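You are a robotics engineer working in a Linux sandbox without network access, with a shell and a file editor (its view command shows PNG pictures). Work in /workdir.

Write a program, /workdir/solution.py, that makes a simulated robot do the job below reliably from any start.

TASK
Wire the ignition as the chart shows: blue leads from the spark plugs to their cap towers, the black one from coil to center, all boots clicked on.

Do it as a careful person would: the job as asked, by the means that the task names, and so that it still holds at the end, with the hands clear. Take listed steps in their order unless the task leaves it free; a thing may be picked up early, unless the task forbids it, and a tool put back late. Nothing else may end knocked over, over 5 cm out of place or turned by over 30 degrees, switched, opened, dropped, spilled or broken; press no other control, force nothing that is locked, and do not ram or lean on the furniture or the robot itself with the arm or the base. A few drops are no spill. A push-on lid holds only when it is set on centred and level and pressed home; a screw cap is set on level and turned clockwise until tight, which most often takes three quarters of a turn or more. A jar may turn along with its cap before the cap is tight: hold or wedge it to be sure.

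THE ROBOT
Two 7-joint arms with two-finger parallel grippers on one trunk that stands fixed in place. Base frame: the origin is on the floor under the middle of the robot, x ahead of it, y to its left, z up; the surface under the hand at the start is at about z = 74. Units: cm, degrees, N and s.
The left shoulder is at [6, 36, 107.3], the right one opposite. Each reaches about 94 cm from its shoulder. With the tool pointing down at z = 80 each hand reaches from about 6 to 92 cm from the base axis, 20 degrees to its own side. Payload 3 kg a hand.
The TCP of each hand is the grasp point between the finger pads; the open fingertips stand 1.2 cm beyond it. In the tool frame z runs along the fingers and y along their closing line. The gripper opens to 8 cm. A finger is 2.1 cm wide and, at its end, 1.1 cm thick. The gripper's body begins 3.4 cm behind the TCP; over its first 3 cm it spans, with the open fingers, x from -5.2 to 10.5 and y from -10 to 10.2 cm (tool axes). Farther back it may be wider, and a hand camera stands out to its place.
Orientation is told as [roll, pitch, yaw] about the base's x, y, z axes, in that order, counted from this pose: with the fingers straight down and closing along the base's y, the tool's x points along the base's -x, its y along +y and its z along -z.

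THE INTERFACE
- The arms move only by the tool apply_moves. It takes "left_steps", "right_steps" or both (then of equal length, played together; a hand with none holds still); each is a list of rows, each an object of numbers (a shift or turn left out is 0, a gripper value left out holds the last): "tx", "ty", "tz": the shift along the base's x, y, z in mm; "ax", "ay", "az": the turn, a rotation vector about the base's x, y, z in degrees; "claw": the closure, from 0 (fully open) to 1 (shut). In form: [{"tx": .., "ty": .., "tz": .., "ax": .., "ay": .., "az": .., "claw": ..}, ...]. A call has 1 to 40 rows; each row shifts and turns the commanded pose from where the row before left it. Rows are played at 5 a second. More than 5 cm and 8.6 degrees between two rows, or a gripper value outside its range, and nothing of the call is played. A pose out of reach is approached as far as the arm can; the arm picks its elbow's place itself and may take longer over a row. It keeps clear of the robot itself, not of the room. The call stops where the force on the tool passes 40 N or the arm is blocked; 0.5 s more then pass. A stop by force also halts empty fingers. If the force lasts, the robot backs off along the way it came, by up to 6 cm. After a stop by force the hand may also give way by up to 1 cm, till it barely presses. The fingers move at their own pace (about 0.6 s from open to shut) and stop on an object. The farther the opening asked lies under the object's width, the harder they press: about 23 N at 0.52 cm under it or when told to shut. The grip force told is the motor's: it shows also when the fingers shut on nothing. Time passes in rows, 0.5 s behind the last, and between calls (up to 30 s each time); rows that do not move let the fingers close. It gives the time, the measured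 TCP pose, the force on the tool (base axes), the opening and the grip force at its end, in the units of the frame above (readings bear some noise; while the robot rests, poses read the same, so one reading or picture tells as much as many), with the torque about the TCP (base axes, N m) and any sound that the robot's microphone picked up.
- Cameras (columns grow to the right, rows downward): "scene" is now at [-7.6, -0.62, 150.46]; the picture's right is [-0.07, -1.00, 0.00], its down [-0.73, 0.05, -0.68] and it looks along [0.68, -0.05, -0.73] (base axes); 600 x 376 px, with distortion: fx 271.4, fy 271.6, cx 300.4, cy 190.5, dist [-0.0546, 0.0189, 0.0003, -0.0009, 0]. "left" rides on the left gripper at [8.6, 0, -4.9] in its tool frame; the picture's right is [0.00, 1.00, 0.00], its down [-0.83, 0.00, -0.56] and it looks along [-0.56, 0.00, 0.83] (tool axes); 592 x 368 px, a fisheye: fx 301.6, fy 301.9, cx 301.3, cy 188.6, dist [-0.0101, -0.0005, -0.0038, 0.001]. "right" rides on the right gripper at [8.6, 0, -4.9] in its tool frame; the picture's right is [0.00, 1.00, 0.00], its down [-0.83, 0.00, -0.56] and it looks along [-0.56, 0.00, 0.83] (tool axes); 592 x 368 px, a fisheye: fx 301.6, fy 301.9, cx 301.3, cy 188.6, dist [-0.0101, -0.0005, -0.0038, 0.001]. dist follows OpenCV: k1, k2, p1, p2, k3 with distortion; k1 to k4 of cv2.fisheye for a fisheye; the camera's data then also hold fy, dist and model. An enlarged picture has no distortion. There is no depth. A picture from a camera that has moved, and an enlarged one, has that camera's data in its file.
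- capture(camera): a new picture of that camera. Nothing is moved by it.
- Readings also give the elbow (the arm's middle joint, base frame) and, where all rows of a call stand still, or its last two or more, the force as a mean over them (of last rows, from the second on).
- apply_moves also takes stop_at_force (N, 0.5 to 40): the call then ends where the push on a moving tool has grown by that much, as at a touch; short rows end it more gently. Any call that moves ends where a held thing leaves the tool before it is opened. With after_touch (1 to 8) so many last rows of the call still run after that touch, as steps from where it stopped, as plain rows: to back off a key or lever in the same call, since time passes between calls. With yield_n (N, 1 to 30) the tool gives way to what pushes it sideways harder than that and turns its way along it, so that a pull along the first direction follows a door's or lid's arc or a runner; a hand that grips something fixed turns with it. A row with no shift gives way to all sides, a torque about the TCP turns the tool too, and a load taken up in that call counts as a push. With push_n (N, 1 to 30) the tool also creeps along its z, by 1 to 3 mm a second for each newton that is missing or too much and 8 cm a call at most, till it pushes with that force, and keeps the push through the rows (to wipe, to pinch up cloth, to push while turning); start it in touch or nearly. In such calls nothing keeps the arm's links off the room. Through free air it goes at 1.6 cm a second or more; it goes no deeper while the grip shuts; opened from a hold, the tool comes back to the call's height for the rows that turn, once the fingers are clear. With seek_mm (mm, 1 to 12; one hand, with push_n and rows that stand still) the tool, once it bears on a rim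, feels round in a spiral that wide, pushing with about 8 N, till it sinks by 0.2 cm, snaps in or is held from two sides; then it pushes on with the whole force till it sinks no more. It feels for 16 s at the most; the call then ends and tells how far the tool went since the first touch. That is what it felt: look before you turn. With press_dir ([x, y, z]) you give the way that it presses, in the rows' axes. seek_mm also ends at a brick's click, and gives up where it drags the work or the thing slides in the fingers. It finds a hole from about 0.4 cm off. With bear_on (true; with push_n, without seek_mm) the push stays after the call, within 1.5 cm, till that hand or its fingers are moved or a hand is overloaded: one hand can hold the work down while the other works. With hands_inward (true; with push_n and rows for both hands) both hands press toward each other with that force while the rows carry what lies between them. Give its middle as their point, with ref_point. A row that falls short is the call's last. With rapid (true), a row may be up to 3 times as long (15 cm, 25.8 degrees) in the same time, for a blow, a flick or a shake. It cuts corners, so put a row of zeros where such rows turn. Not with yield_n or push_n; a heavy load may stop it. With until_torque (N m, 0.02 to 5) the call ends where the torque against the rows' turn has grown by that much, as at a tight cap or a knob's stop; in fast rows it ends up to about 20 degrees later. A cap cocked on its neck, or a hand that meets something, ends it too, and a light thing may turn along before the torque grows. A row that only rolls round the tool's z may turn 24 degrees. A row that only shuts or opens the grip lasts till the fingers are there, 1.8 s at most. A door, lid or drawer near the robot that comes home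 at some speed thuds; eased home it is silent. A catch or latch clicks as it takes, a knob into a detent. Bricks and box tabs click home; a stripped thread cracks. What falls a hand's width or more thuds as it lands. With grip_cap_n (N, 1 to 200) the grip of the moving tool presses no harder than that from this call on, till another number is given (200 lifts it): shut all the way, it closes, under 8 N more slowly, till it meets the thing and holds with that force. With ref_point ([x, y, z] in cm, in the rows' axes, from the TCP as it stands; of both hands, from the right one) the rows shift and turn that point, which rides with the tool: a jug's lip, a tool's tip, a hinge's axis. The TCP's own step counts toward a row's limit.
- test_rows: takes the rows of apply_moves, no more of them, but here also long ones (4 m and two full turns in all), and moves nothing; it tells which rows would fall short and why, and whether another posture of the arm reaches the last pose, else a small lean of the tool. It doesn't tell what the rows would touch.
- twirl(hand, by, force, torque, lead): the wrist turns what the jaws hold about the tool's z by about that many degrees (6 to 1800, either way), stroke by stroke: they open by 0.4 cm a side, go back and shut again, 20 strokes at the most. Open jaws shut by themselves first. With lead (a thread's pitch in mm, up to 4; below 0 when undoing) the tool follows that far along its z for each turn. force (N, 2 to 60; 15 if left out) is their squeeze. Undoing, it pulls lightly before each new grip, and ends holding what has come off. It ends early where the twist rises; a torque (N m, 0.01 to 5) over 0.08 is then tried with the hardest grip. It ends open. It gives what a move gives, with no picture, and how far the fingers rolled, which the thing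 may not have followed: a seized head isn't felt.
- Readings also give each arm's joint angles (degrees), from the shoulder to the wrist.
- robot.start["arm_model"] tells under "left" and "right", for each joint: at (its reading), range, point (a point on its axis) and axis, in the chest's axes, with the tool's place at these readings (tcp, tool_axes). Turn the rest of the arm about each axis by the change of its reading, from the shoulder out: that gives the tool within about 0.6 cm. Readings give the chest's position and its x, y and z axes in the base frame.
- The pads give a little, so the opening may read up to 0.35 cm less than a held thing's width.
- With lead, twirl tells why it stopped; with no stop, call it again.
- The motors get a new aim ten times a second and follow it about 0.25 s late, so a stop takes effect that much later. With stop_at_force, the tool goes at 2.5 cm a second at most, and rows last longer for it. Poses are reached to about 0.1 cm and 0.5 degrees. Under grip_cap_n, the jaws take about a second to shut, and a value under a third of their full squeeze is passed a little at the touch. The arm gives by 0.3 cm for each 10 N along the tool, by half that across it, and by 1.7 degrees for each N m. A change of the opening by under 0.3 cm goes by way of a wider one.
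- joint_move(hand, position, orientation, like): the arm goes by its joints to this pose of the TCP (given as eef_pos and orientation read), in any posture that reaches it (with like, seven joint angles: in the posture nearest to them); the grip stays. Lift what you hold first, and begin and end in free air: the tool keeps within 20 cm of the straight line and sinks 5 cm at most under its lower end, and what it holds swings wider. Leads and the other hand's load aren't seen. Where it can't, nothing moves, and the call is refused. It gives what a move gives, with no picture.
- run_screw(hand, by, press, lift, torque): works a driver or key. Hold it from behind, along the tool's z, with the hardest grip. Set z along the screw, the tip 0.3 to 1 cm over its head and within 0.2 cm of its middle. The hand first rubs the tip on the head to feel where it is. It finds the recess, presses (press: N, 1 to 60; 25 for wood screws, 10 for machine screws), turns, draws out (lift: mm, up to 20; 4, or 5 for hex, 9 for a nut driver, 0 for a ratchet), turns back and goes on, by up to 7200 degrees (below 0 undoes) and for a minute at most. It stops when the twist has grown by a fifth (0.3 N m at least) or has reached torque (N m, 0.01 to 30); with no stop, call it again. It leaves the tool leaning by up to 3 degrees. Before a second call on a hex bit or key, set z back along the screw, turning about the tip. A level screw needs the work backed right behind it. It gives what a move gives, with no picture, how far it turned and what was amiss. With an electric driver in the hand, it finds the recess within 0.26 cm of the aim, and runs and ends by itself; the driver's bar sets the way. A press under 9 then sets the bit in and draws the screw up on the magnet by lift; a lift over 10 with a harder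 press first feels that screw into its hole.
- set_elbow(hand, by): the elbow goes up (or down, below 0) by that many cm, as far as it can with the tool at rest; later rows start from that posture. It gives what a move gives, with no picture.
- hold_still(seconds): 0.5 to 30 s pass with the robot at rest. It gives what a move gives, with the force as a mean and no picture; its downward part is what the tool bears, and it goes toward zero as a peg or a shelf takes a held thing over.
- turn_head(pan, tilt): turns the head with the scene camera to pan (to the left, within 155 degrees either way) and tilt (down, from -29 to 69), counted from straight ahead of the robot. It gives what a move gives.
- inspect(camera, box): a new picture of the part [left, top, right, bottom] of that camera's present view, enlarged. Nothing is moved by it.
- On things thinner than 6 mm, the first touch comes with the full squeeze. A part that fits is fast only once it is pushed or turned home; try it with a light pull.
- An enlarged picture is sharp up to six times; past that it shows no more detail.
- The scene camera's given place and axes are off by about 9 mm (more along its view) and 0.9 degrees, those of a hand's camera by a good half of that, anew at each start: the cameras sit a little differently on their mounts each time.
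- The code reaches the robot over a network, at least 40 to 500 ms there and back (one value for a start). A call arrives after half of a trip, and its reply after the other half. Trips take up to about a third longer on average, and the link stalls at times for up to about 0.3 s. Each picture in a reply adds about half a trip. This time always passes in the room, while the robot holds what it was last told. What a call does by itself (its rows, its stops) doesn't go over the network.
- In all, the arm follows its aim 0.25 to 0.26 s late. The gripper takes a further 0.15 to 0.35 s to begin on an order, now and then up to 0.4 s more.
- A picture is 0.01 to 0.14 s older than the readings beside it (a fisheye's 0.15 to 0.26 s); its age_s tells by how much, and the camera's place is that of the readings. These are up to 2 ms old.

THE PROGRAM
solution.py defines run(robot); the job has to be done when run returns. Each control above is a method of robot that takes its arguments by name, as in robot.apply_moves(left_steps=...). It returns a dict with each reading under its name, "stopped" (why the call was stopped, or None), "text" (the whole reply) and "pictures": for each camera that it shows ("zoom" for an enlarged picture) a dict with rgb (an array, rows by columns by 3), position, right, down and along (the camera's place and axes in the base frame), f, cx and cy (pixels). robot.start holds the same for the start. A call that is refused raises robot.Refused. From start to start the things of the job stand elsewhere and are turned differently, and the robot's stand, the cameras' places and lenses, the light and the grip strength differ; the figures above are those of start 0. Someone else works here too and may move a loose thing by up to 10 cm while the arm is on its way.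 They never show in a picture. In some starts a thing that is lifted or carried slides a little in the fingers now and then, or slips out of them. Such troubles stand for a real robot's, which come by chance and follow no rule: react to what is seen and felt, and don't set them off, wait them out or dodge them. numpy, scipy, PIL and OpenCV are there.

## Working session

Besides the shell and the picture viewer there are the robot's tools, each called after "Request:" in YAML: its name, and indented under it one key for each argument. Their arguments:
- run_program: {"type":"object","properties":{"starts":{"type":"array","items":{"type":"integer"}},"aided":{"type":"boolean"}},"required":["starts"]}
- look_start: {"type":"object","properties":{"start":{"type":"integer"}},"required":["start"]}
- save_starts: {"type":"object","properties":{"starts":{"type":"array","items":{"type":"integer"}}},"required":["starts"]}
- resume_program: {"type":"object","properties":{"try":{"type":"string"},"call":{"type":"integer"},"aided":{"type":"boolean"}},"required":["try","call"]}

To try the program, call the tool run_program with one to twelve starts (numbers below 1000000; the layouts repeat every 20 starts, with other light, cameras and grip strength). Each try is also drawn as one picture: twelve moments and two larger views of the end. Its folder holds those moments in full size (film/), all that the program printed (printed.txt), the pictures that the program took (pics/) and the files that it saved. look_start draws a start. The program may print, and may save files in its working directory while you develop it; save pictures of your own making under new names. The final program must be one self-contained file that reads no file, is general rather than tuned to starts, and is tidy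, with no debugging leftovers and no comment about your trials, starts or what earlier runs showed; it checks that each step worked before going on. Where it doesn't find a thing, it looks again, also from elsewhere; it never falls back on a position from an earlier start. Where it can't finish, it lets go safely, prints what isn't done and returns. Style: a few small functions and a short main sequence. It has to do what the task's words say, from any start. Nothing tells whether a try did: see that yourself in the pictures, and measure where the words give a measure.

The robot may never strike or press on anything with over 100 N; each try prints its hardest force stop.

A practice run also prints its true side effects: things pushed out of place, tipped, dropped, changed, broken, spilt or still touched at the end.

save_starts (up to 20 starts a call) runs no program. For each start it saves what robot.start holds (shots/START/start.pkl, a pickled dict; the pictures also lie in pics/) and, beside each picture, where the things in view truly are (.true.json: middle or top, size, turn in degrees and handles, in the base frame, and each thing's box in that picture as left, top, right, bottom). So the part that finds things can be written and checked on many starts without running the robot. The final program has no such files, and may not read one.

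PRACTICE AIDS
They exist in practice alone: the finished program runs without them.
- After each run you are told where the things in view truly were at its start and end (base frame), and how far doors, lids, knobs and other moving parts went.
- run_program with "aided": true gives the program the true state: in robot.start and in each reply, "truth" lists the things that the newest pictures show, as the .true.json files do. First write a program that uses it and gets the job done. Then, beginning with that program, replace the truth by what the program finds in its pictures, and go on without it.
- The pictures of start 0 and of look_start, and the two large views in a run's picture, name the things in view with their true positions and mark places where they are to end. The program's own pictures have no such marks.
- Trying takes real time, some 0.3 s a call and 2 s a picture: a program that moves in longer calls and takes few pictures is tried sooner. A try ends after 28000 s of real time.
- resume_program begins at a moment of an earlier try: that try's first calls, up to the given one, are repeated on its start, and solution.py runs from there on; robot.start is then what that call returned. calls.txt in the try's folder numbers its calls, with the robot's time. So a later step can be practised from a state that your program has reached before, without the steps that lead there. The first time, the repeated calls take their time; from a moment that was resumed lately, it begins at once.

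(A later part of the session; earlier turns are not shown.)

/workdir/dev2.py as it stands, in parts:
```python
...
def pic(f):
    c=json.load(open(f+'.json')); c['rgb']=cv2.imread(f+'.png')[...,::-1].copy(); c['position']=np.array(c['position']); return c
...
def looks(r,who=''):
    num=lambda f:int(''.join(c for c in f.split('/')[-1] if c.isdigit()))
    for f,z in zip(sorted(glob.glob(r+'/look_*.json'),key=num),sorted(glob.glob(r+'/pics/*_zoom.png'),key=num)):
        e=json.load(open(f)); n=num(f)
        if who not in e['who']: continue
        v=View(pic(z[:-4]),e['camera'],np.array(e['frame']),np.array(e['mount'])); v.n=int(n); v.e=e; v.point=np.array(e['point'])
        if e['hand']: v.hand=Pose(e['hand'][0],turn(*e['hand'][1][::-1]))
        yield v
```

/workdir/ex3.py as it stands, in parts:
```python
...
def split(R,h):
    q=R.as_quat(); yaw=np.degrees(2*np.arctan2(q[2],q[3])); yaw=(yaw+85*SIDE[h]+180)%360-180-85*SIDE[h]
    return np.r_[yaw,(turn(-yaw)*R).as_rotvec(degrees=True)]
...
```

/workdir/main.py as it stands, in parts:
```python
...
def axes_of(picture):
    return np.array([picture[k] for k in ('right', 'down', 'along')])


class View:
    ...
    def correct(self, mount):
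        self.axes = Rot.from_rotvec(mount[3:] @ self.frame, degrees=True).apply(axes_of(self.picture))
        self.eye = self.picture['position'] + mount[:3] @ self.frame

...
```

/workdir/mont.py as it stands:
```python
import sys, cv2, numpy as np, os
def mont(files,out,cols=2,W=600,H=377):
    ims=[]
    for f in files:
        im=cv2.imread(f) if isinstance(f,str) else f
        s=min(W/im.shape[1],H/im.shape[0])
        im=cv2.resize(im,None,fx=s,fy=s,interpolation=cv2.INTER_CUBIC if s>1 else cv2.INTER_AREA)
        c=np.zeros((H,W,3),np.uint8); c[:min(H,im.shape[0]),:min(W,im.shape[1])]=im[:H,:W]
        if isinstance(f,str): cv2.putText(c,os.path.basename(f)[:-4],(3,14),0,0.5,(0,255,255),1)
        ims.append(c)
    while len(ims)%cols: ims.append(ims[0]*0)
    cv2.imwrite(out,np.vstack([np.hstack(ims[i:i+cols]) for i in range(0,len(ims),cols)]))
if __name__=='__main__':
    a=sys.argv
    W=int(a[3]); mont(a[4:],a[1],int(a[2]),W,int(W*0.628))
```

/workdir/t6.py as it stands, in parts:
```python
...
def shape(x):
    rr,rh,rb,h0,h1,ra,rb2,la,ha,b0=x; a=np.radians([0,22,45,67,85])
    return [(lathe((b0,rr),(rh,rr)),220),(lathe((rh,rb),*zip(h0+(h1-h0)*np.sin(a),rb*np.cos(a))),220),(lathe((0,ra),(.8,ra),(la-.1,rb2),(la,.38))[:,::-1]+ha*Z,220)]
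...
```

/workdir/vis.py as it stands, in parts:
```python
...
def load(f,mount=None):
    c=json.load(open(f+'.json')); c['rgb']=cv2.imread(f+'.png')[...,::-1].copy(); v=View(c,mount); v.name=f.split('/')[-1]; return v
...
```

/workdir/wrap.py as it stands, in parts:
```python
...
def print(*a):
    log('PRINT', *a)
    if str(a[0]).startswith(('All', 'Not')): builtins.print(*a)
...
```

```bash
cd /workdir && ls runs | tail -15; for s in 1 2 4 5 6 8 9 10; do echo "== $s"; grep -E "^(LEAD|PRINT|FAULT)" runs/018_start$s/out.txt | cut -c1-90 | sed 's/\[.*//' | tr '\n' '|' | cut -c1-1800; echo; done
```

```text
016_start0
016_start3
016_start7
016_start9
017_start0
017_start3
017_start7
018_start1
018_start10
018_start2
018_start4
018_start5
018_start6
018_start8
018_start9
== 1
LEAD lead 3 |FAULT spread right 6 14|PRINT lead 3: the right hand lost its boot|LEAD lead 6 |FAULT lift left 7 32|PRINT lead 6: the left hand lost its boot|PRINT lead 6: the boot is not where it was|PRINT lead 6: the boot is not where it was|LEAD lead 5 |PRINT lead 5: the boot is not where it was|FAULT lift left 25 32|PRINT lead 5: the left hand lost its boot|PRINT lead 5: there is no room to take that boot|PRINT lead 5: there is no room to take that boot|PRINT lead 5: there is no room to take that boot|PRINT lead 5: what lies there is no blue boot|PRINT lead 5: there is no room to take that boot|PRINT lead 5: the boot is not where it was|LEAD lead 2 |FAULT lift left 22 30|PRINT lead 2: the left hand lost its boot|PRINT lead 2: the left hand needs a better grip|LEAD lead 1 |FAULT lift left 30 32|PRINT lead 1: the left hand lost its boot|PRINT lead 1: stopped in row 2 (left hand): the force on the tool changed by as much as wa|PRINT lead 1: stopped in row 2 (left hand): the force on the tool changed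 by as much as wa|PRINT lead 1: the left hand needs a better grip|LEAD lead 4 |PRINT lead 4: there is no room to take that boot|PRINT lead 4: there is no room to take that boot|PRINT lead 4: what lies there is no blue boot|PRINT lead 4: what lies there is no blue boot|PRINT lead 4: what lies there is no blue boot|PRINT lead 4: no loose blue lead is to be seen|PRINT lead 4: what lies there is no blue boot|PRINT lead 4: no loose blue lead is to be seen|PRINT lead 4: no loose blue lead is to be seen|PRINT lead 4: no loose blue lead is to be seen|PRINT Stopped: lead 4 cannot be fitted|PRINT Not done: lead 4, coil lead|

== 2
LEAD lead 3 |FAULT lift left 25 32|PRINT lead 3: the left hand lost its boot|PRINT lead 3: what lies there is no blue boot|PRINT lead 3: what lies there is no blue boot|PRINT lead 3: the free boot hangs twisted|PRINT lead 3: the left hand needs a better grip|LEAD lead 6 |FAULT lift left 27 32|PRINT lead 6: the left hand lost its boot|PRINT lead 6: the left hand needs a better grip|LEAD lead 5 |FAULT lift right 24 33|PRINT lead 5: the right hand lost its boot|PRINT lead 5: there is no room to take that boot|PRINT lead 5: what lies there is no blue boot|LEAD lead 2 |FAULT lift right 10 33|PRINT lead 2: the right hand lost its boot|LEAD lead 1 |FAULT fit2 right 3 13|PRINT lead 1: the right hand lost its boot|PRINT lead 1: the free boot hangs twisted|PRINT lead 1: the free boot hangs twisted|PRINT lead 1: the free boot hangs twisted|PRINT lead 1: the left hand needs a better grip|PRINT lead 1: the free boot hangs twisted|PRINT lead 1: the free boot hangs twisted|PRINT lead 1: the left hand needs a better grip|PRINT lead 1: the free boot hangs twisted|PRINT lead 1: the free boot hangs twisted|PRINT Stopped: lead 1 cannot be fitted|PRINT Not done: lead 1, lead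 4, coil lead|

== 4
LEAD lead 3 |FAULT spread right 8 14|PRINT lead 3: the right hand lost its boot|LEAD lead 6 |FAULT lift left 6 33|PRINT lead 6: the left hand lost its boot|LEAD lead 5 |FAULT lift right 18 32|PRINT lead 5: the right hand lost its boot|PRINT lead 5: the free boot hangs twisted|PRINT lead 5: the free boot hangs twisted|PRINT lead 5: the free boot hangs twisted|PRINT lead 5: the free boot hangs twisted|PRINT lead 5: the right hand needs a better grip|LEAD lead 2 |FAULT fit2 left 15 18|PRINT lead 2: the left hand lost its boot|LEAD lead 1 |FAULT fit1 right 12 19|PRINT lead 1: the right hand lost its boot|PRINT lead 1: the free boot hangs twisted|PRINT lead 1: the free boot hangs twisted|PRINT lead 1: the free boot hangs twisted|PRINT lead 1: the free boot hangs twisted|PRINT lead 1: the free boot hangs twisted|PRINT lead 1: the left hand needs a better grip|PRINT lead 1: the free boot hangs twisted|PRINT lead 1: the free boot hangs twisted|PRINT lead 1: the free boot hangs twisted|PRINT Stopped: lead 1 cannot be fitted|PRINT Not done: lead 1, lead 4, coil lead|

== 5
LEAD lead 3 |FAULT lift left 19 33|PRINT lead 3: the left hand lost its boot|LEAD lead 6 |FAULT fit2 left 3 12|PRINT lead 6: the left hand lost its boot|PRINT lead 6: the free boot hangs twisted|LEAD lead 5 |FAULT fit2 right 7 19|PRINT lead 5: the right hand lost its boot|PRINT lead 5: the left hand lost its boot|LEAD lead 2 |FAULT lift left 6 32|PRINT lead 2: the left hand lost its boot|PRINT lead 2: there is no room to take that boot|LEAD lead 1 |PRINT lead 1: what lies there is no blue boot|PRINT lead 1: what lies there is no blue boot|PRINT lead 1: what lies there is no blue boot|PRINT lead 1: no loose blue lead is to be seen|PRINT lead 1: what lies there is no blue boot|PRINT lead 1: what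 lies there is no blue boot|PRINT lead 1: no loose blue lead is to be seen|PRINT lead 1: no loose blue lead is to be seen|PRINT lead 1: what lies there is no blue boot|PRINT lead 1: no loose blue lead is to be seen|PRINT Stopped: lead 1 cannot be fitted|PRINT Not done: lead 1, lead 4, coil lead|

== 6
LEAD lead 3 |FAULT spread left 6 14|PRINT lead 3: the left hand lost its boot|LEAD lead 6 |FAULT lift left 19 33|PRINT lead 6: the left hand lost its boot|LEAD lead 5 |FAULT fit2 right 9 19|PRINT lead 5: the right hand lost its boot|PRINT lead 5: the free boot hangs twisted|LEAD lead 2 |FAULT lift left 26 32|PRINT lead 2: the left hand lost its boot|PRINT lead 2: the right hand lost its boot|PRINT lead 2: the left hand needs a better grip|LEAD lead 1 |FAULT fit2 right 4 13|PRINT lead 1: the right hand lost its boot|PRINT lead 1: the free boot hangs twisted|PRINT lead 1: the free boot is not to be seen|PRINT lead 1: the free boot hangs twisted|PRINT lead 1: the free boot hangs twisted|PRINT lead 1: the free boot hangs twisted|PRINT lead 1: the left hand needs a better grip|PRINT lead 1: the free boot hangs twisted|PRINT lead 1: the free boot hangs twisted|PRINT lead 1: the boot is not where it was|PRINT Stopped: lead 1 cannot be fitted|PRINT Not done: lead 1, lead 4, coil lead|

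== 8
LEAD lead 3 |FAULT lift left 25 33|PRINT lead 3: the left hand lost its boot|PRINT lead 3: the left hand needs a better grip|LEAD lead 6 |FAULT lift right 11 32|PRINT lead 6: the right hand lost its boot|PRINT lead 6: stopped in row 2 (right hand): the force on the tool changed by as much as w|PRINT lead 6: there is no room to take that boot|PRINT lead 6: what lies there is no blue boot|PRINT lead 6: stopped in row 2 (left hand): the force on the tool changed by as much as wa|LEAD lead 5 |PRINT lead 5: what lies there is no blue boot|PRINT lead 5: stopped in row 2 (left hand): the force on the tool changed by as much as wa|PRINT lead 5: stopped in row 2 (left hand): the force on the tool changed by as much as wa|PRINT lead 5: there is no room to take that boot|PRINT lead 5: there is no room to take that boot|PRINT lead 5: what lies there is no blue boot|PRINT lead 5: there is no room to take that boot|PRINT lead 5: there is no room to take that boot|PRINT lead 5: stopped in row 2 (right hand): the force on the tool changed by as much as w|PRINT lead 5: stopped in row 2 (left hand): the force on the tool changed by as much as wa|PRINT Stopped: lead 5 cannot be fitted|PRINT Not done: lead 5, lead 2, lead 1, lead 4, coil lead|

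== 9
LEAD lead 3 |FAULT lift left 8 32|PRINT lead 3: the left hand lost its boot|LEAD lead 6 |FAULT fit2 left 3 12|PRINT lead 6: the left hand lost its boot|LEAD lead 5 |FAULT lift right 14 32|PRINT lead 5: the right hand lost its boot|PRINT lead 5: the right hand lost its boot|PRINT lead 5: the free boot hangs twisted|PRINT lead 5: the free boot hangs twisted|PRINT lead 5: the right hand needs a better grip|LEAD lead 2 |FAULT spread right 7 14|PRINT lead 2: the right hand lost its boot|LEAD lead 1 |FAULT lift right 26 34|PRINT lead 1: the right hand lost its boot|PRINT lead 1: there is no room to take that boot|PRINT lead 1: there is no room to take that boot|LEAD lead 4 |PRINT lead 4: there is no room to take that boot|PRINT lead 4: there is no room to take that boot|PRINT lead 4: there is no room to take that boot|PRINT lead 4: there is no room to take that boot|PRINT lead 4: what lies there is no blue boot|PRINT lead 4: what lies there is no blue boot|PRINT lead 4: what lies there is no blue boot|PRINT lead 4: what lies there is no blue boot|PRINT lead 4: what lies there is no blue boot|PRINT lead 4: what lies there is no blue boot|PRINT Stopped: lead 4 cannot be fitted|PRINT Not done: lead 4, coil lead|

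== 10
LEAD lead 3 |FAULT lift left 30 33|PRINT lead 3: the left hand lost its boot|PRINT lead 3: the left hand needs a better grip|LEAD lead 6 |FAULT lift left 11 33|PRINT lead 6: the left hand lost its boot|LEAD lead 5 |FAULT lift right 9 32|PRINT lead 5: the right hand lost its boot|LEAD lead 2 |PRINT lead 2: stopped in row 2 (right hand): the force on the tool changed by as much as w|FAULT lift left 3 33|PRINT lead 2: the left hand lost its boot|PRINT lead 2: there is no room to take that boot|PRINT lead 2: there is no room to take that boot|PRINT lead 2: there is no room to take that boot|PRINT lead 2: stopped in row 2 (right hand): the force on the tool changed by as much as w|LEAD lead 1 |PRINT lead 1: stopped in row 2 (right hand): the force on the tool changed by as much as w|PRINT lead 1: there is no room to take that boot|PRINT lead 1: there is no room to take that boot|PRINT lead 1: stopped in row 2 (right hand): the force on the tool changed by as much as w|PRINT lead 1: there is no room to take that boot|PRINT lead 1: there is no room to take that boot|PRINT lead 1: what lies there is no blue boot|PRINT lead 1: no loose blue lead is to be seen|PRINT lead 1: there is no room to take that boot|PRINT lead 1: there is no room to take that boot|PRINT Stopped: lead 1 cannot be fitted|PRINT Not done: lead 1, lead 4, coil lead|
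```

```bash
cd /workdir && grep -n -E "FAULT" runs/018_start4/out.txt; sed -n '/^#49[0-9]/,/^#600/p' runs/018_start4/out.txt | cut -c1-260 | head -80
```

```text
52:FAULT spread right 8 14
100:FAULT lift left 6 33
157:FAULT lift right 18 32
286:FAULT fit2 left 15 18
353:FAULT fit1 right 12 19
#490 1091.5 seize<catch ('l', [58.36, -28.77, 106.17], [-160, -80, 66], [0, 0, 0], 5.62)
#491 1093.3 seize<catch ('l', [58.34, -28.79, 106.2], [-160, -80, 66], [0, 0, 0], 1.76)
#492 1097.0 spread<catch ('l', [60.08, -2.2, 102.33], [0, -7, -90], [-1, 0, 0], 1.76) ('r', [60.3, -27.9, 101.98], [0, -8, 90], [0, 0, 0], 1.74)
   FIT 495 check_grip<catch right score 0.56 [ 60.34 -27.96 102.6 ] [-0. -1. 90.] vs guess [-0.02 -0.04  0.1 ] [-0.2 -0.9 -0.4]  2.6s
   FIT 498 check_grip<catch left score 0.60 [ 60.19  -1.75 102.99] [ -1.   1. -91.] vs guess [-0.39 -0.01  0.26] [-0.8  1.5 -0.6]  3.2s
FAULT fit1 right 12 19
#499 1111.3 fit ('l', [55.99, 6.06, 98.34], [0, -8, 21], [0, -1, 1], 1.76) ('r', [73.39, -13.64, 100.45], [0, -7, 132], [0, 0, 0], 4.41) heard: thud
#500 1112.7 fit ('r', [73.38, -13.65, 100.41], [0, -7, 132], [0, 0, 1], 4.41)
#501 1114.4 fit ('r', [73.38, -13.65, 100.41], [0, -7, 132], [0, 0, 0], 0.0)
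PRINT lead 1: the right hand lost its boot
#502 1115.8 release<park<park_empty ('r', [73.38, -13.65, 100.41], [0, -7, 132], [1, 0, 0], 2.69)
#503 1121.2 park<park_empty ('r', [51.95, -33.83, 105.02], [0, 0, 0], [0, 0, -1], 2.69)
#504 1122.5 park<park_empty ('r', [51.98, -34.04, 105.01], [0, 0, 0], [0, 0, 0], 2.69)
#505 1128.9 hang ('l', [58.07, 29.69, 133.24], [0, -9, -90], [0, 0, -1], 1.74)
#506 1130.4 release<catch ('r', [52.0, -34.0, 105.0], [0, 0, 0], [0, 0, 1], 5.62)
#507 1136.6 catch ('r', [58.02, 8.9, 104.11], [-180, -79, -90], [0, 0, 0], 5.62)
   FIT 510 catch right score 0.62 [ 55.52  24.36 103.2 ] [150. -86. -78.] vs guess [-3.21  2.41 -5.8 ] [-18.8  -0.2  -0.9]  6.8s
PRINT lead 1: the free boot hangs twisted
#511 1146.9 release<park<park_empty ('r', [58.01, 8.89, 104.1], [180, -79, -90], [0, 0, 0], 5.62)
#512 1153.0 park<park_empty ('r', [52.07, -33.99, 104.92], [0, 0, 0], [-1, 0, 0], 5.62)
#513 1154.2 park<park_empty ('r', [52.05, -34.02, 105.03], [0, 0, 0], [0, 0, 0], 5.62)
#514 1155.6 hang ('l', [56.16, 29.18, 133.25], [0, -8, -72], [1, 0, 0], 1.74)
#515 1156.7 release<catch ('r', [52.04, -34.02, 105.02], [0, 0, 0], [-1, 0, -1], 5.62)
#516 1163.0 catch ('r', [59.78, 9.26, 104.23], [-178, -79, -93], [-1, 0, -2], 5.62)
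   FIT 519 catch right score 0.56 [ 55.91  18.73 104.74] [ 96. -53.  81.] vs guess [-1.27  3.85 -0.02] [ 83.2  27.8 -35.4]  8.0s
PRINT lead 1: the free boot hangs twisted
#520 1172.2 release<park<park_empty ('r', [59.77, 9.31, 104.24], [-178, -79, -92], [0, 0, 1], 5.62)
#521 1178.5 park<park_empty ('r', [52.18, -33.87, 104.98], [0, 0, 0], [0, 0, 0], 5.62)
#522 1179.8 park<park_empty ('r', [52.01, -33.97, 105.01], [0, 0, 0], [-1, 0, 0], 5.62)
#523 1182.8 hang ('l', [62.88, 26.46, 133.44], [0, -9, -154], [-1, 0, 0], 1.72)
#524 1183.9 release<catch ('r', [52.01, -34.02, 104.99], [0, 0, 0], [0, 0, 0], 5.62)
#525 1190.2 catch ('r', [52.67, 12.27, 104.32], [180, -79, -90], [1, 0, 0], 5.62)
   FIT 528 catch right score 0.66 [ 56.32  25.76 102.74] [-175.  -84. -172.] vs guess [-3.54 -3.49 -3.86] [-76.4  -1.1   7. ]  5.4s
PRINT lead 1: the free boot hangs twisted
#529 1198.9 release<park<park_empty ('r', [52.66, 12.26, 104.32], [179, -79, -89], [-1, 0, 0], 5.62)
#530 1205.0 park<park_empty ('r', [51.89, -34.03, 105.02], [0, 0, 0], [0, 0, 0], 5.62)
#531 1206.0 park<park_empty ('r', [52.01, -34.06, 105.03], [0, 0, 0], [1, 0, 0], 5.62)
#532 1208.9 hang ('l', [56.97, 29.38, 133.3], [0, -8, -78], [-1, 0, 0], 1.72)
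#533 1209.9 release<catch ('r', [52.01, -34.06, 105.02], [0, 0, 0], [1, -1, 0], 5.62)
#534 1216.2 catch ('r', [59.16, 9.15, 103.97], [180, -79, -90], [0, 0, 1], 5.62)
   FIT 537 catch right score 0.45 [ 57.81  18.62 104.55] [ 131.  -83. -127.] vs guess [-1.46  1.3  -0.06] [-85.4  -4.1   2.2]  5.5s
PRINT lead 1: the free boot hangs twisted
#538 1225.1 release<park<park_empty ('r', [59.15, 9.15, 103.93], [179, -79, -89], [0, 0, 0], 5.62)
#539 1231.2 park<park_empty ('r', [51.89, -33.88, 105.24], [0, 0, 0], [0, 1, -1], 5.62)
#540 1232.3 park<park_empty ('r', [51.99, -33.98, 104.98], [0, 0, 0], [1, 0, 0], 5.62)
#541 1235.4 hang ('l', [52.39, 23.25, 133.36], [0, -8, 7], [1, 1, -1], 1.72)
#542 1236.4 release<catch ('r', [51.99, -33.98, 104.99], [0, 0, 0], [0, 1, 1], 5.62)
#543 1242.7 catch ('r', [63.81, 15.33, 104.35], [-178, -79, -92], [0, 0, 2], 5.62)
   FIT 546 catch right score 0.48 [ 66.67  23.65 104.3 ] [111. -47.  54.] vs guess [-1.62 -3.01  1.17] [ 69.8  16.5 -47.2]  7.1s
PRINT lead 1: the free boot hangs twisted
#547 1252.3 release<park<park_empty ('r', [63.81, 15.32, 104.25], [180, -79, -90], [1, -1, 1], 5.62)
#548 1258.5 park<park_empty ('r', [51.82, -33.99, 104.98], [0, 0, 0], [1, 0, 0], 5.62)
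#549 1260.0 park<park_empty ('r', [51.99, -34.08, 104.98], [0, 0, 0], [1, 1, 0], 5.62)
#550 1262.7 hang ('l', [55.4, 29.04, 133.43], [0, -9, -62], [0, 0, -1], 1.72)
#551 1263.8 release<catch ('r', [51.98, -34.03, 105.0], [0, 0, 0], [0, 0, 0], 5.62)
#552 1270.2 catch ('r', [60.48, 9.58, 103.97], [-178, -79, -92], [0, 0, -1], 5.62)
   FIT 555 catch right score 0.64 [ 56.62  22.33 102.47] [174. -82. -70.] vs guess [-3.76  3.95 -3.11] [13.6 -4.3 -2.3]  6.7s
#556 1280.9 seize<catch ('r', [57.53, 19.2, 101.19], [176, -75, -72], [1, 0, 0], 5.62)
   FIT 559 seize<catch right score 0.58 [ 56.48  22.77 102.68] [-175.  -83.  -80.] vs guess [ 0.14  0.04 -0.49] [1.5 1.2 1.4]  2.1s
#560 1286.7 seize<catch ('r', [57.11, 20.69, 102.26], [-177, -75, -78], [-1, 1, 0], 5.62)
#561 1288.6 seize<catch ('r', [56.5, 23.14, 102.74], [-178, -76, -77], [0, 1, 0], 5.62)
#562 1290.4 seize<catch ('r', [56.5, 23.13, 102.76], [-178, -76, -77], [0, 0, -1], 1.73)
#563 1294.1 spread<catch ('l', [59.99, 17.65, 101.78], [0, -9, -89], [-1, 1, 0], 1.72) ('r', [60.03, -7.96, 102.51], [0, -7, 90], [0, -1, 0], 1.73)
   FIT 566 check_grip<catch left score 0.24 [ 59.17  18.23 101.16] [ 27.  -2. -93.] vs guess [-0.09 -1.41 -0.75] [ 0. -3. -1.]  2.8s
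PRINT lead 1: the left hand needs a better grip
#567 1300.3 lift<hang ('l', [60.0, 17.61, 101.75], [0, -9, -89], [0, 0, 0], 1.72) ('r', [60.04, -7.92, 102.45], [0, -7, 90], [0, 0, 0], 1.73)
#568 1303.2 spread<hang ('l', [59.85, 7.55, 124.27], [0, -8, -89], [0, 0, 0], 1.72) ('r', [60.36, -18.02, 124.64], [0, -7, 90], [0, -1, 0], 1.73)
#569 1305.0 release<hang ('l', [59.83, 7.58, 124.31], [0, -9, -89], [0, 0, 0], 7.94)
#570 1306.1 release<park<park_empty<hang ('l', [59.83, 7.58, 124.31], [0, -9, -89], [1, 0, 0], 7.94)
#571 1309.1 park<park_empty<hang ('l', [51.94, 33.85, 104.76], [0, 0, 0], [0, 0, 0], 7.94)
#572 1310.6 park<park_empty<hang ('l', [51.95, 33.98, 105.05], [0, 0, 0], [0, -1, 0], 7.94)
#573 1313.5 hang ('r', [57.84, -40.02, 133.35], [0, -7, 90], [-1, 0, 0], 1.73)
#574 1314.9 release<catch ('l', [51.95, 34.0, 105.02], [0, 0, 0], [-1, 0, 0], 5.58)
#575 1321.4 catch ('l', [57.97, -18.82, 104.17], [179, -79, 91], [0, 0, 0], 5.58)
   FIT 578 catch left score 0.36 [ 56.15 -26.58 105.17] [-145.  -78.  -27.] vs guess [-0.71 -1.84  1.73] [-81.8   0.1  15.2]  5.6s
PRINT lead 1: the free boot hangs twisted
#579 1330.5 release<park<park_empty ('l', [57.98, -18.82, 104.17], [179, -79, 91], [0, -1, 0], 5.58)
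#580 1336.6 park<park_empty ('l', [51.87, 34.15, 104.9], [0, 0, 0], [-1, -1, 1], 5.58)
#581 1337.8 park<park_empty ('l', [52.01, 34.04, 104.98], [0, 0, 0], [0, 0, 0], 5.58)
#582 1340.7 hang ('r', [63.98, -34.45, 133.77], [0, -7, 172], [1, 0, 0], 1.73)
```

```bash
cd /workdir && python3 mont.py m.jpg 3 500 runs/018_start4/fit_{510,519,528,537,546,555}.jpg; ls runs/018_start4/pics | sed -n 1,12p; ls runs/018_start4/pics | grep -E "^(509|518)"
```

```text
000_left.json
000_left.png
000_right.json
000_right.png
000_scene.json
000_scene.png
009_scene.json
009_scene.png
010_zoom.json
010_zoom.png
012_scene.json
012_scene.png
```

View /workdir/m.jpg

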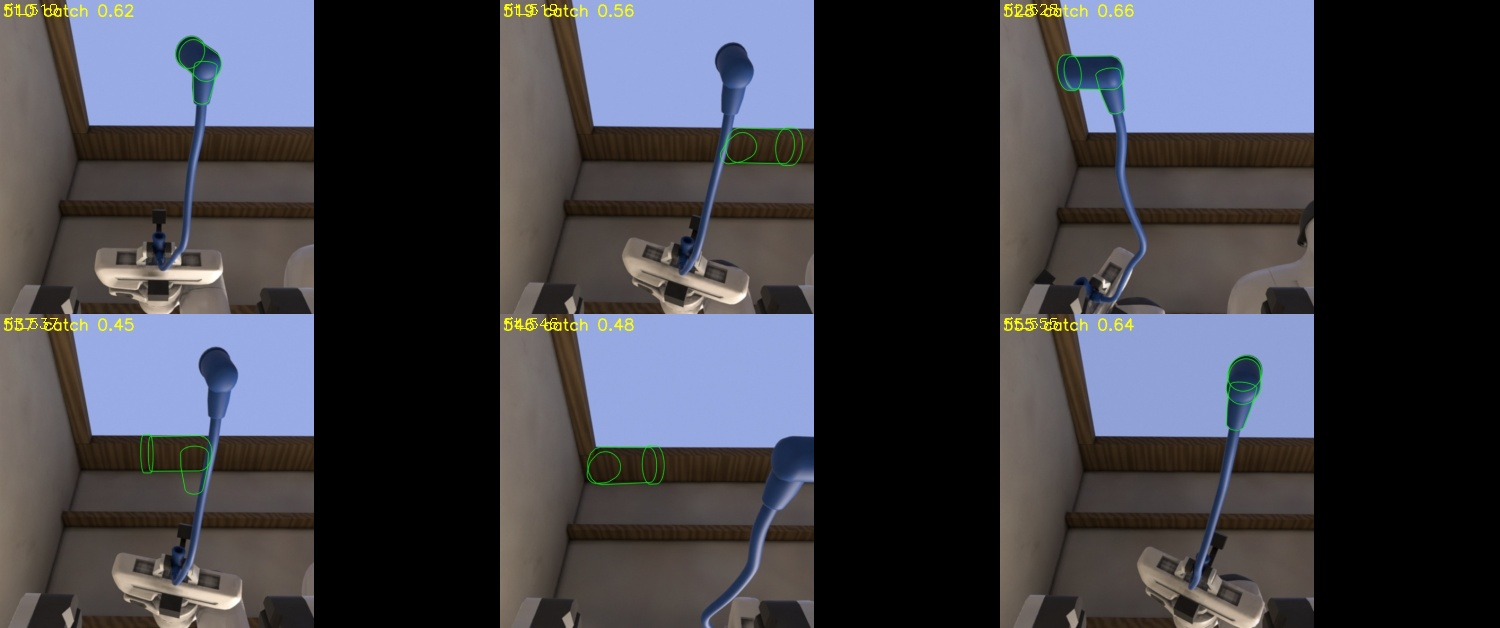

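```bash
cd /workdir && cat > t13.py <<'E'
import glob, json, sys, re, cv2, numpy as np
ims=[]
for s in sys.argv[2:]:
    d='runs/%s_start%s'%(sys.argv[1],s)
    L=[f for f in sorted(glob.glob(d+'/look_*.json'),key=lambda f:int(re.findall(r'(\d+)\.json',f)[0])) if json.load(open(f))['camera']=='scene']
    n=int(re.findall(r'(\d+)\.json',L[-1])[0])
    z=sorted(glob.glob(d+'/pics/*_zoom.json'),key=lambda f:int(f.split('/')[-1].split('_')[0]))
    z=[f for f in z if np.array(json.load(open(f))['position'])[2]>140]
    im=cv2.imread(z[-1].replace('.json','.png')); h,w=im.shape[:2]
    im=cv2.resize(im,(620,620*h//w),interpolation=cv2.INTER_AREA); im=im[100:560]; cv2.putText(im,s,(5,30),0,1,(0,255,255),2); ims.append(im)
while len(ims)%3: ims.append(ims[0]*0)
cv2.imwrite('m.jpg',np.vstack([np.hstack(ims[i:i+3]) for i in range(0,len(ims),3)]))
E
python3 t13.py 018 1 5 8 9 10 2
```

```text
(no output)
```

View /workdir/m.jpg

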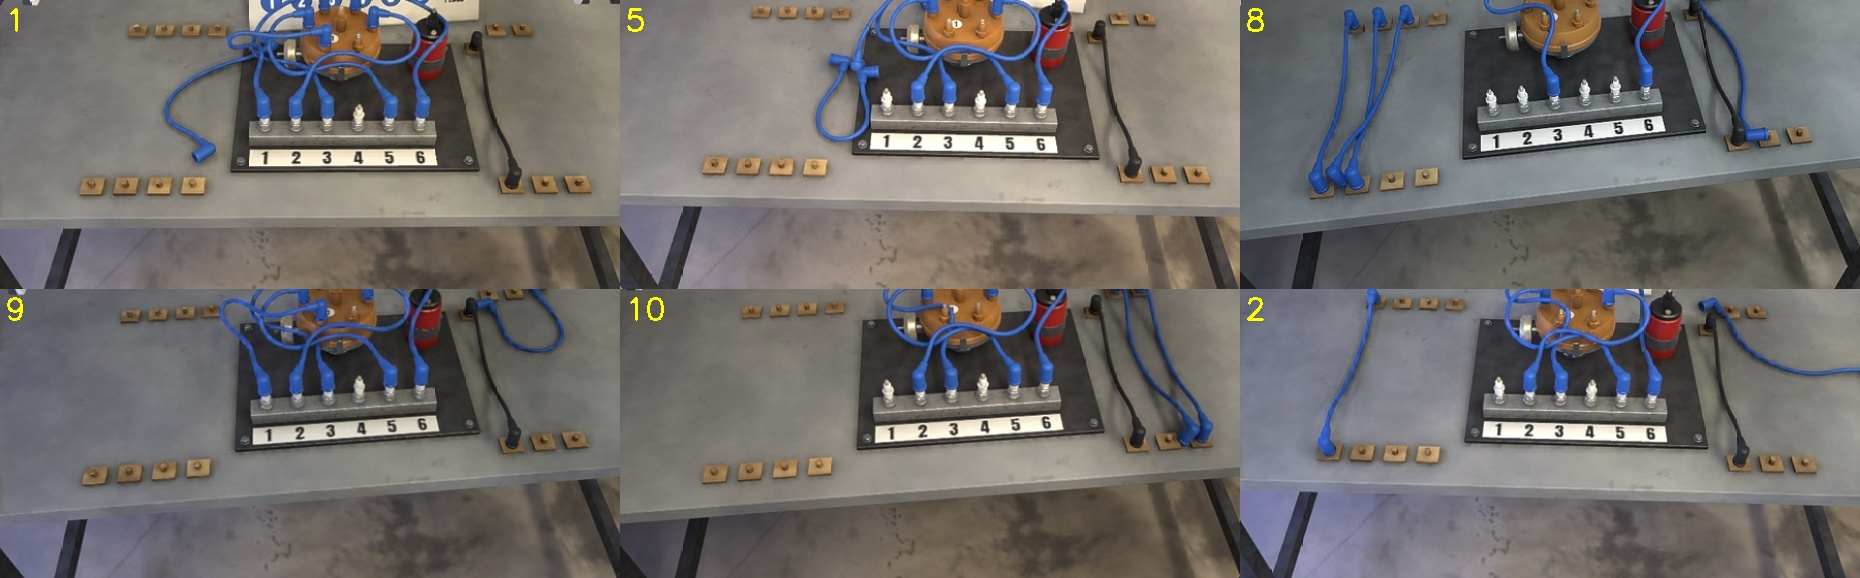

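```bash
cd /workdir && cat dev2.py | head -60; grep -B12 -m1 "lead 5: the boot is not where" runs/018_start1/out.txt | cut -c1-230; grep -A8 "LEAD lead 4" runs/018_start1/out.txt | cut -c1-230; cat shots/0/pics/000_scene.true.json 2>/dev/null | head -c 1200
```

```text
import json,glob,time,numpy as np,cv2,pickle
from main import *
from mont import mont
np.set_printoptions(precision=2,suppress=True,linewidth=200)
def pic(f):
    c=json.load(open(f+'.json')); c['rgb']=cv2.imread(f+'.png')[...,::-1].copy(); c['position']=np.array(c['position']); return c
def draw(v,shape,pose,im=None,col=(0,255,0)):
    im=v.rgb[...,::-1].copy() if im is None else im
    for c,_ in shape: cv2.polylines(im,[cv2.convexHull(np.int32(v.project(pose*c)*16))],True,col,1,cv2.LINE_AA,4)
    return im
def sview(f):
    p=pic(f); return View(p,'scene',axes_of(p),np.zeros(6))
RUNS=sorted(glob.glob('runs/01[01]_start*'))
TB=Pose([69.5,-5,87.25])
def looks(r,who=''):
    num=lambda f:int(''.join(c for c in f.split('/')[-1] if c.isdigit()))
    for f,z in zip(sorted(glob.glob(r+'/look_*.json'),key=num),sorted(glob.glob(r+'/pics/*_zoom.png'),key=num)):
        e=json.load(open(f)); n=num(f)
        if who not in e['who']: continue
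        v=View(pic(z[:-4]),e['camera'],np.array(e['frame']),np.array(e['mount'])); v.n=int(n); v.e=e; v.point=np.array(e['point'])
        if e['hand']: v.hand=Pose(e['hand'][0],turn(*e['hand'][1][::-1]))
        yield v
#246 402.6 click_on<fit ('l', [73.86, -7.75, 87.38], [0, -7, -80], [-2, 1, 15], 1.71) heard: snap
#247 404.2 release<click_on<fit ('l', [73.86, -7.75, 87.38], [0, -7, -80], [0, 0, 0], 2.73)
LEAD lead 5 [ 55.47 -11.96  82.95] [69.45 -0.05 88.05]
#248 404.9 release<park<park_empty ('l', [73.86, -7.76, 87.39], [0, -7, -80], [0, 0, 0], 2.73)
#249 408.7 park<park_empty ('l', [51.96, 34.25, 103.97], [-1, 0, 0], [-1, 0, -1], 2.73)
#250 409.9 park<park_empty ('l', [51.98, 34.03, 105.02], [0, 0, 0], [-1, 1, -1], 2.73)
#254 412.0 release<pick ('l', [51.99, 33.98, 105.03], [0, 0, 0], [0, -1, 0], 2.73)
#255 414.5 pick ('l', [47.35, 18.62, 89.03], [0, 0, 0], [0, 0, 0], 2.73)
   FIT 258 pick left score 0.57 [48.18 18.11 74.78] [129.  47.  86.] ERR [ 1.13 -0.69  0.45] true yaw 8.0 tilt 27 22.7s
#259 432.4 pick ('l', [48.22, 19.65, 88.85], [0, 0, 86], [1, 0, 0], 2.73)
#260 433.8 seize<pick ('l', [48.26, 19.64, 79.47], [0, 0, 86], [0, 0, 0], 2.73)
   FIT 263 seize<pick left score 0.22 [46.98 19.88 75.73] [101.  51.  72.] vs guess [ 0.45  0.65 -2.2 ] [-16.1 -10.4   0.5] ERR [ 1.41  0.22 -1.9 ] true yaw 8.0 tilt 27 7.3s
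PRINT lead 5: the boot is not where it was
LEAD lead 4 [55.46 -7.36 82.95] [65.13 -7.55 88.05]
#657 1161.8 release<park<park_empty ('r', [65.12, -2.58, 87.5], [0, -7, 105], [0, 0, 0], 2.72)
#658 1165.9 park<park_empty ('r', [51.99, -34.04, 104.86], [0, 0, 0], [0, 0, 0], 2.72)
#659 1167.2 park<park_empty ('r', [52.02, -34.06, 104.95], [0, 0, 0], [0, 0, 1], 2.72)
#663 1171.2 views<find<pick ('l', [50.07, 16.05, 108.04], [0, 4, 0], [1, 0, 0], 2.71)
#667 1173.2 release<park<views<find<pick ('l', [50.07, 16.04, 108.04], [0, 4, 0], [0, 0, 0], 2.71)
#668 1177.0 park<views<find<pick ('l', [51.81, 34.06, 104.86], [0, 0, 0], [0, 0, 0], 2.71)
#669 1177.8 park<views<find<pick ('l', [51.99, 34.01, 105.01], [0, 0, 0], [0, 0, 0], 2.71)
#670 1178.6 release<pick ('l', [51.99, 34.01, 105.01], [0, 0, 0], [0, 0, 0], 2.71)
{"time_s": 0.0, "things": [{"name": "blue spark lead", "centre": [64.0, 16.5, 75.6], "corners": [[78.7, 16.5, 77.2], [78.7, 16.5, 77.2], [49.3, 16.5, 77.2], [49.3, 16.5, 77.2]], "top_z": 77.2, "box": [235, 158, 242, 215]}, {"name": "blue lead boot", "centre": [80.4, 16.5, 76.3], "size": [3.1, 1.9, 3.4], "yaw": -180.0, "tilt": 0, "foot_top_z": [74.6, 78.0], "box": [240, 152, 245, 161]}, {"name": "blue lead boot", "centre": [47.6, 16.5, 76.3], "size": [3.1, 1.9, 3.4], "yaw": 0.0, "tilt": 0, "foot_top_z": [74.6, 78.0], "box": [233, 215, 240, 229]}, {"name": "blue spark lead", "centre": [64.0, 21.3, 75.6], "corners": [[78.7, 21.3, 77.2], [78.7, 21.3, 77.2], [49.3, 21.3, 77.2], [49.3, 21.3, 77.2]], "top_z": 77.2, "box": [221, 158, 230, 216]}, {"name": "blue lead boot", "centre": [80.4, 21.3, 76.3], "size": [3.1, 1.9, 3.4], "yaw": -180.0, "tilt": 0, "foot_top_z": [74.6, 78.0], "box": [228, 153, 234, 162]}, {"name": "blue lead boot", "centre": [47.6, 21.3, 76.3], "size": [3.1, 1.9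, 3.4], "yaw": 0.0, "tilt": 0, "foot_top_z": [74.6, 78.0], "box": [218, 216, 225, 229]}, {"name": "blue spark lead", "centre": [64.0, 26.1, 75.6], "corners": [[78.7, 26.1, 77.2], [78.7, 26.1, 77.2], [49.3, 26.1, 
```

View /workdir/runs/018_start1/pics/009_scene.png

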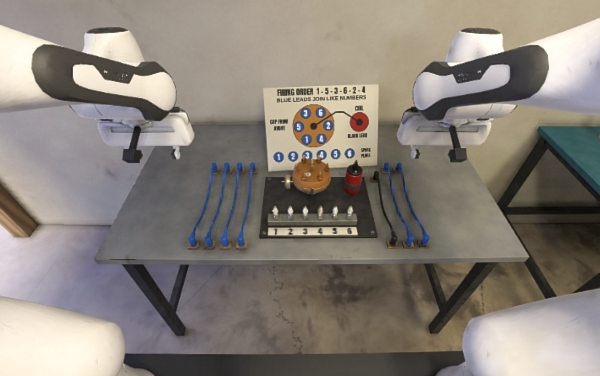

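```bash
cd /workdir && ls shots | tr '\n' ' '; grep -h BOARD runs/018_start*/out.txt | awk 'NR%4==0' | cut -c1-70; python3 - <<'E'
from dev2 import *
p=pic('runs/018_start1/pics/009_scene')
K=np.array([[p['f'],0,p['cx']],[0,p['fy'],p['cy']],[0,0,1]])
for px in [(95,261),(533,260),(160,127),(455,125)]:
    u=cv2.undistortPoints(np.float32([[px]]),K,np.array(p['dist']))[0,0]; r=np.r_[u,1]@axes_of(p); print(p['position']+r*(74-p['position'][2])/r[2])
E
for s in 1 5 8 9 10; do echo == $s; grep -B3 -E "PRINT.*(no room|no blue|stopped in)" runs/018_start$s/out.txt | grep FIT | cut -c1-110; done
```

```text
0 1 10 11 12 13 14 15 16 17 18 19 2 3 4 5 6 7 8 9    BOARD [-0.04 -0.05 -0.05] 0.06 misfit 0.52 [-0.12 -0.15  0.48  1.12
   BOARD [-0.06 -0.01 -0.01] 0.39 misfit 0.55 [ 0.41  0.1   0.74 -0.04
   BOARD [-0.06 -0.   -0.06] 0.07 misfit 0.68 [ 0.27  1.32 -1.23  0.77
   BOARD [-0.02  0.05 -0.07] 0.00 misfit 0.58 [-0.64 -0.24 -0.11 -0.42
   BOARD [-0.08 -0.02 -0.04] 0.00 misfit 0.47 [-0.7   0.1   0.35 -0.05
   BOARD [-0.08  0.07 -0.04] 0.21 misfit 0.56 [-0.62  0.46  0.51 -0.04
   BOARD [-0.02 -0.05 -0.04] 0.07 misfit 0.55 [ 1.51 -0.16 -0.13 -0.73
   BOARD [-0.06  0.01 -0.05] -0.20 misfit 0.66 [-0.86  0.63  0.12  0.3
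[39.45 59.   74.  ]
[ 37.94 -69.05  74.  ]
[107.54  60.85  74.  ]
[107.6  -71.41  74.  ]
== 1
   FIT 296 pick left score 0.60 [65.13 18.41 74.89] [ 92.   2. 146.] ERR [-0.02  0.01  0.02] true yaw 146.0 ti
   FIT 307 pick left score 0.63 [80.82 17.96 75.35] [-88.  -7. 175.] ERR [-0.11 -0.01  0.08] true yaw 176.0 ti
   FIT 318 pick left score 0.59 [65.13 18.41 74.89] [ 93.   3. 146.] ERR [-0.02  0.02  0.02] true yaw 146.0 ti
   FIT 329 pick left score 0.31 [57.44 21.5  75.38] [-10.  12.  -5.]  8.8s
   FIT 340 pick left score 0.60 [71.11 22.97 74.92] [-95. -13. 154.] ERR [ 0.02 -0.23  0.05] true yaw 151.0 ti
   FIT 555 seize<pick left score 0.50 [50.76 20.41 74.82] [-89.   7. -26.] vs guess [ 0.01  0.02 -0.06] [ 4.1 
   FIT 573 seize<pick left score 0.50 [50.77 20.42 74.85] [-89.   8. -26.] vs guess [-0.02 -0.02 -0.04] [ 4.2 
   FIT 674 pick left score 0.64 [53.4  14.8  74.79] [94.  2. 44.] ERR [-0.01 -0.08  0.03] true yaw 43.0 tilt 9
   FIT 692 pick left score 0.63 [53.4  14.81 74.81] [94.  3. 44.] ERR [-0.   -0.06  0.03] true yaw 43.0 tilt 9
   FIT 717 pick left score 0.21 [76.92 27.93 76.67] [-11. -25.   2.]  9.1s
   FIT 742 pick left score 0.15 [75.68 26.46 77.63] [ 29.  -5. -81.]  7.6s
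   FIT 767 pick left score 0.16 [75.08 27.44 78.63] [ 27.  -5. -90.]  10.8s
   FIT 809 pick left score 0.20 [77.31 22.04 76.51] [ 87.  -6. -92.]  8.3s
== 5
   FIT 408 pick left score 0.59 [80.8  30.9  77.18] [   0.    3. -180.] ERR [-0.05  0.01 -0.06] true yaw -180.
   FIT 484 pick right score 0.56 [ 76.5  -29.17  76.12] [  -2.   -4. -180.]  13.7s
   FIT 502 pick right score 0.56 [ 76.44 -29.15  76.13] [  -2.   -4. -179.]  9.4s
   FIT 520 pick right score 0.55 [ 76.46 -28.87  76.17] [  2.  -3. 180.]  16.5s
   FIT 555 pick right score 0.38 [ 79.59 -32.81  75.76] [ 54.   1. -90.]  11.0s
   FIT 573 pick right score 0.55 [ 76.49 -28.9   76.15] [  2.  -5. 179.]  12.6s
   FIT 625 pick right score 0.39 [ 81.27 -34.53  74.59] [ -95.  -25. -174.]  11.8s
== 8
   FIT 199 seize<pick right score 0.59 [ 47.29 -30.76  75.27] [-89.   6.  -1.] vs guess [-0.01 -0.2  -0.07] [ 
   FIT 212 pick right score 0.59 [ 81.03 -30.39  74.83] [  91.  -10. -174.] ERR [-0.42 -0.39  0.02] true yaw -
   FIT 223 pick right score 0.59 [ 47.11 -28.94  77.24] [1. 3. 0.]  25.9s
   FIT 239 seize<pick left score 0.63 [47.09 26.08 77.22] [-0.  4.  1.] vs guess [ 0.1  -0.01 -0.09] [0.2 1.4 
   FIT 310 pick right score 0.59 [ 47.1  -28.94  77.22] [-0.  2. -0.]  23.9s
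   FIT 326 seize<pick left score 0.63 [47.11 26.06 77.19] [0. 4. 2.] vs guess [ 0.1  -0.01 -0.08] [1.2 1.7 1.3
   FIT 344 seize<pick left score 0.62 [47.08 30.9  77.17] [-0.  0.  1.] vs guess [-0.06 -0.02  0.05] [-0.1 -1.
   FIT 357 pick right score 0.59 [ 80.98 -30.39  74.92] [  92.  -10. -174.] ERR [-0.35 -0.29  0.03] true yaw -
   FIT 368 pick left score 0.58 [80.92 21.39 77.21] [  1.   4. 168.] ERR [-0.09 -0.   -0.03] true yaw 169.0 ti
   FIT 379 pick left score 0.33 [60.4  25.42 78.29] [  3. -13.   4.]  12.5s
   FIT 390 pick left score 0.58 [80.96 26.06 77.24] [   0.    3. -180.] ERR [-0.    0.04  0.01] true yaw -180.
   FIT 401 pick left score 0.58 [80.99 30.85 77.23] [   0.    2. -180.] ERR [-0.02  0.05  0.01] true yaw -180.
   FIT 417 seize<pick right score 0.59 [ 47.26 -30.73  75.27] [-91.   6.  -1.] vs guess [-0.13 -0.29 -0.01] [-
   FIT 435 seize<pick left score 0.63 [47.11 30.92 77.15] [0. 1. 1.] vs guess [ 0.07 -0.   -0.09] [-0.3  0.1  
== 9
   FIT 494 pick right score 0.57 [ 78.44 -33.1   74.62] [ -93.    9. -167.]  9.5s
   FIT 505 pick right score 0.58 [ 82.   -42.34  74.87] [  89.    5. -167.]  16.6s
   FIT 574 pick right score 0.57 [ 78.4  -33.09  74.71] [ -91.    8. -167.]  7.4s
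   FIT 585 pick right score 0.58 [ 82.01 -42.36  74.83] [  89.    5. -167.]  9.1s
   FIT 596 pick right score 0.57 [ 78.33 -33.1   74.75] [ -92.    3. -168.]  8.5s
   FIT 607 pick right score 0.58 [ 81.99 -42.37  74.9 ] [  90.    5. -167.]  7.4s
   FIT 625 pick right score 0.30 [ 77.33 -27.98  72.75] [  86.    4. -168.]  8.7s
   FIT 643 pick right score 0.49 [ 76.46 -28.93  76.06] [  1.  -2. 180.]  8.6s
   FIT 661 pick right score 0.51 [ 75.97 -28.96  77.04] [  0.   3. 180.]  7.7s
   FIT 679 pick right score 0.27 [ 67.87 -42.27  78.28] [ 9. -3. -6.]  8.7s
   FIT 697 pick right score 0.27 [ 68.02 -41.95  79.88] [-2.  8. -8.]  9.7s
   FIT 715 pick right score 0.48 [ 76.21 -29.08  76.34] [ -2.  -1. 179.]  10.7s
== 10
   FIT 337 seize<pick right score 0.59 [ 47.06 -38.61  77.17] [0. 1. 1.] vs guess [-0.    0.01  0.06] [ 0.1 -0
   FIT 372 pick right score 0.57 [ 81.29 -34.22  76.42] [ -12.    1. -180.] ERR [-0.49  0.22 -0.85] true yaw 1
   FIT 383 pick right score 0.56 [ 80.92 -38.62  77.22] [   0.    3. -179.]  15.8s
   FIT 394 pick left score 0.57 [80.74 30.91 77.32] [   0.    4. -179.] ERR [-0.01 -0.01  0.08] true yaw -180.
   FIT 410 seize<pick right score 0.59 [ 47.06 -38.75  77.18] [2. 2. 2.] vs guess [ 0.12  0.   -0.1 ] [1.2 2.5
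   FIT 486 seize<pick right score 0.59 [ 47.09 -38.8   77.21] [2. 3. 1.] vs guess [0.05 0.03 0.01] [ 0.2  1.7 
   FIT 499 pick right score 0.52 [ 81.46 -34.59  76.2 ] [   1.   24. -180.] ERR [-0.42  0.38 -1.7 ] true yaw 1
   FIT 510 pick right score 0.56 [ 80.92 -38.63  77.27] [   0.    2. -180.]  12.3s
   FIT 526 seize<pick right score 0.59 [ 47.1  -38.83  77.21] [3. 3. 1.] vs guess [0.04 0.02 0.01] [0.2 1.1 0.
   FIT 539 pick right score 0.55 [ 81.4  -34.54  76.26] [ -19.    2. -177.] ERR [-0.57  0.46 -1.03] true yaw 1
   FIT 550 pick right score 0.56 [ 80.9  -38.62  77.3 ] [  -0.    3. -179.]  8.2s
   FIT 568 pick right score 0.32 [ 72.34 -27.92  76.34] [   6.   -7. -173.]  10.1s
   FIT 603 pick right score 0.57 [ 80.99 -38.62  77.14] [   1.    3. -179.]  12.3s
   FIT 621 pick right score 0.54 [ 81.54 -38.74  76.24] [  -2.   -6. -179.]  11.4s
```

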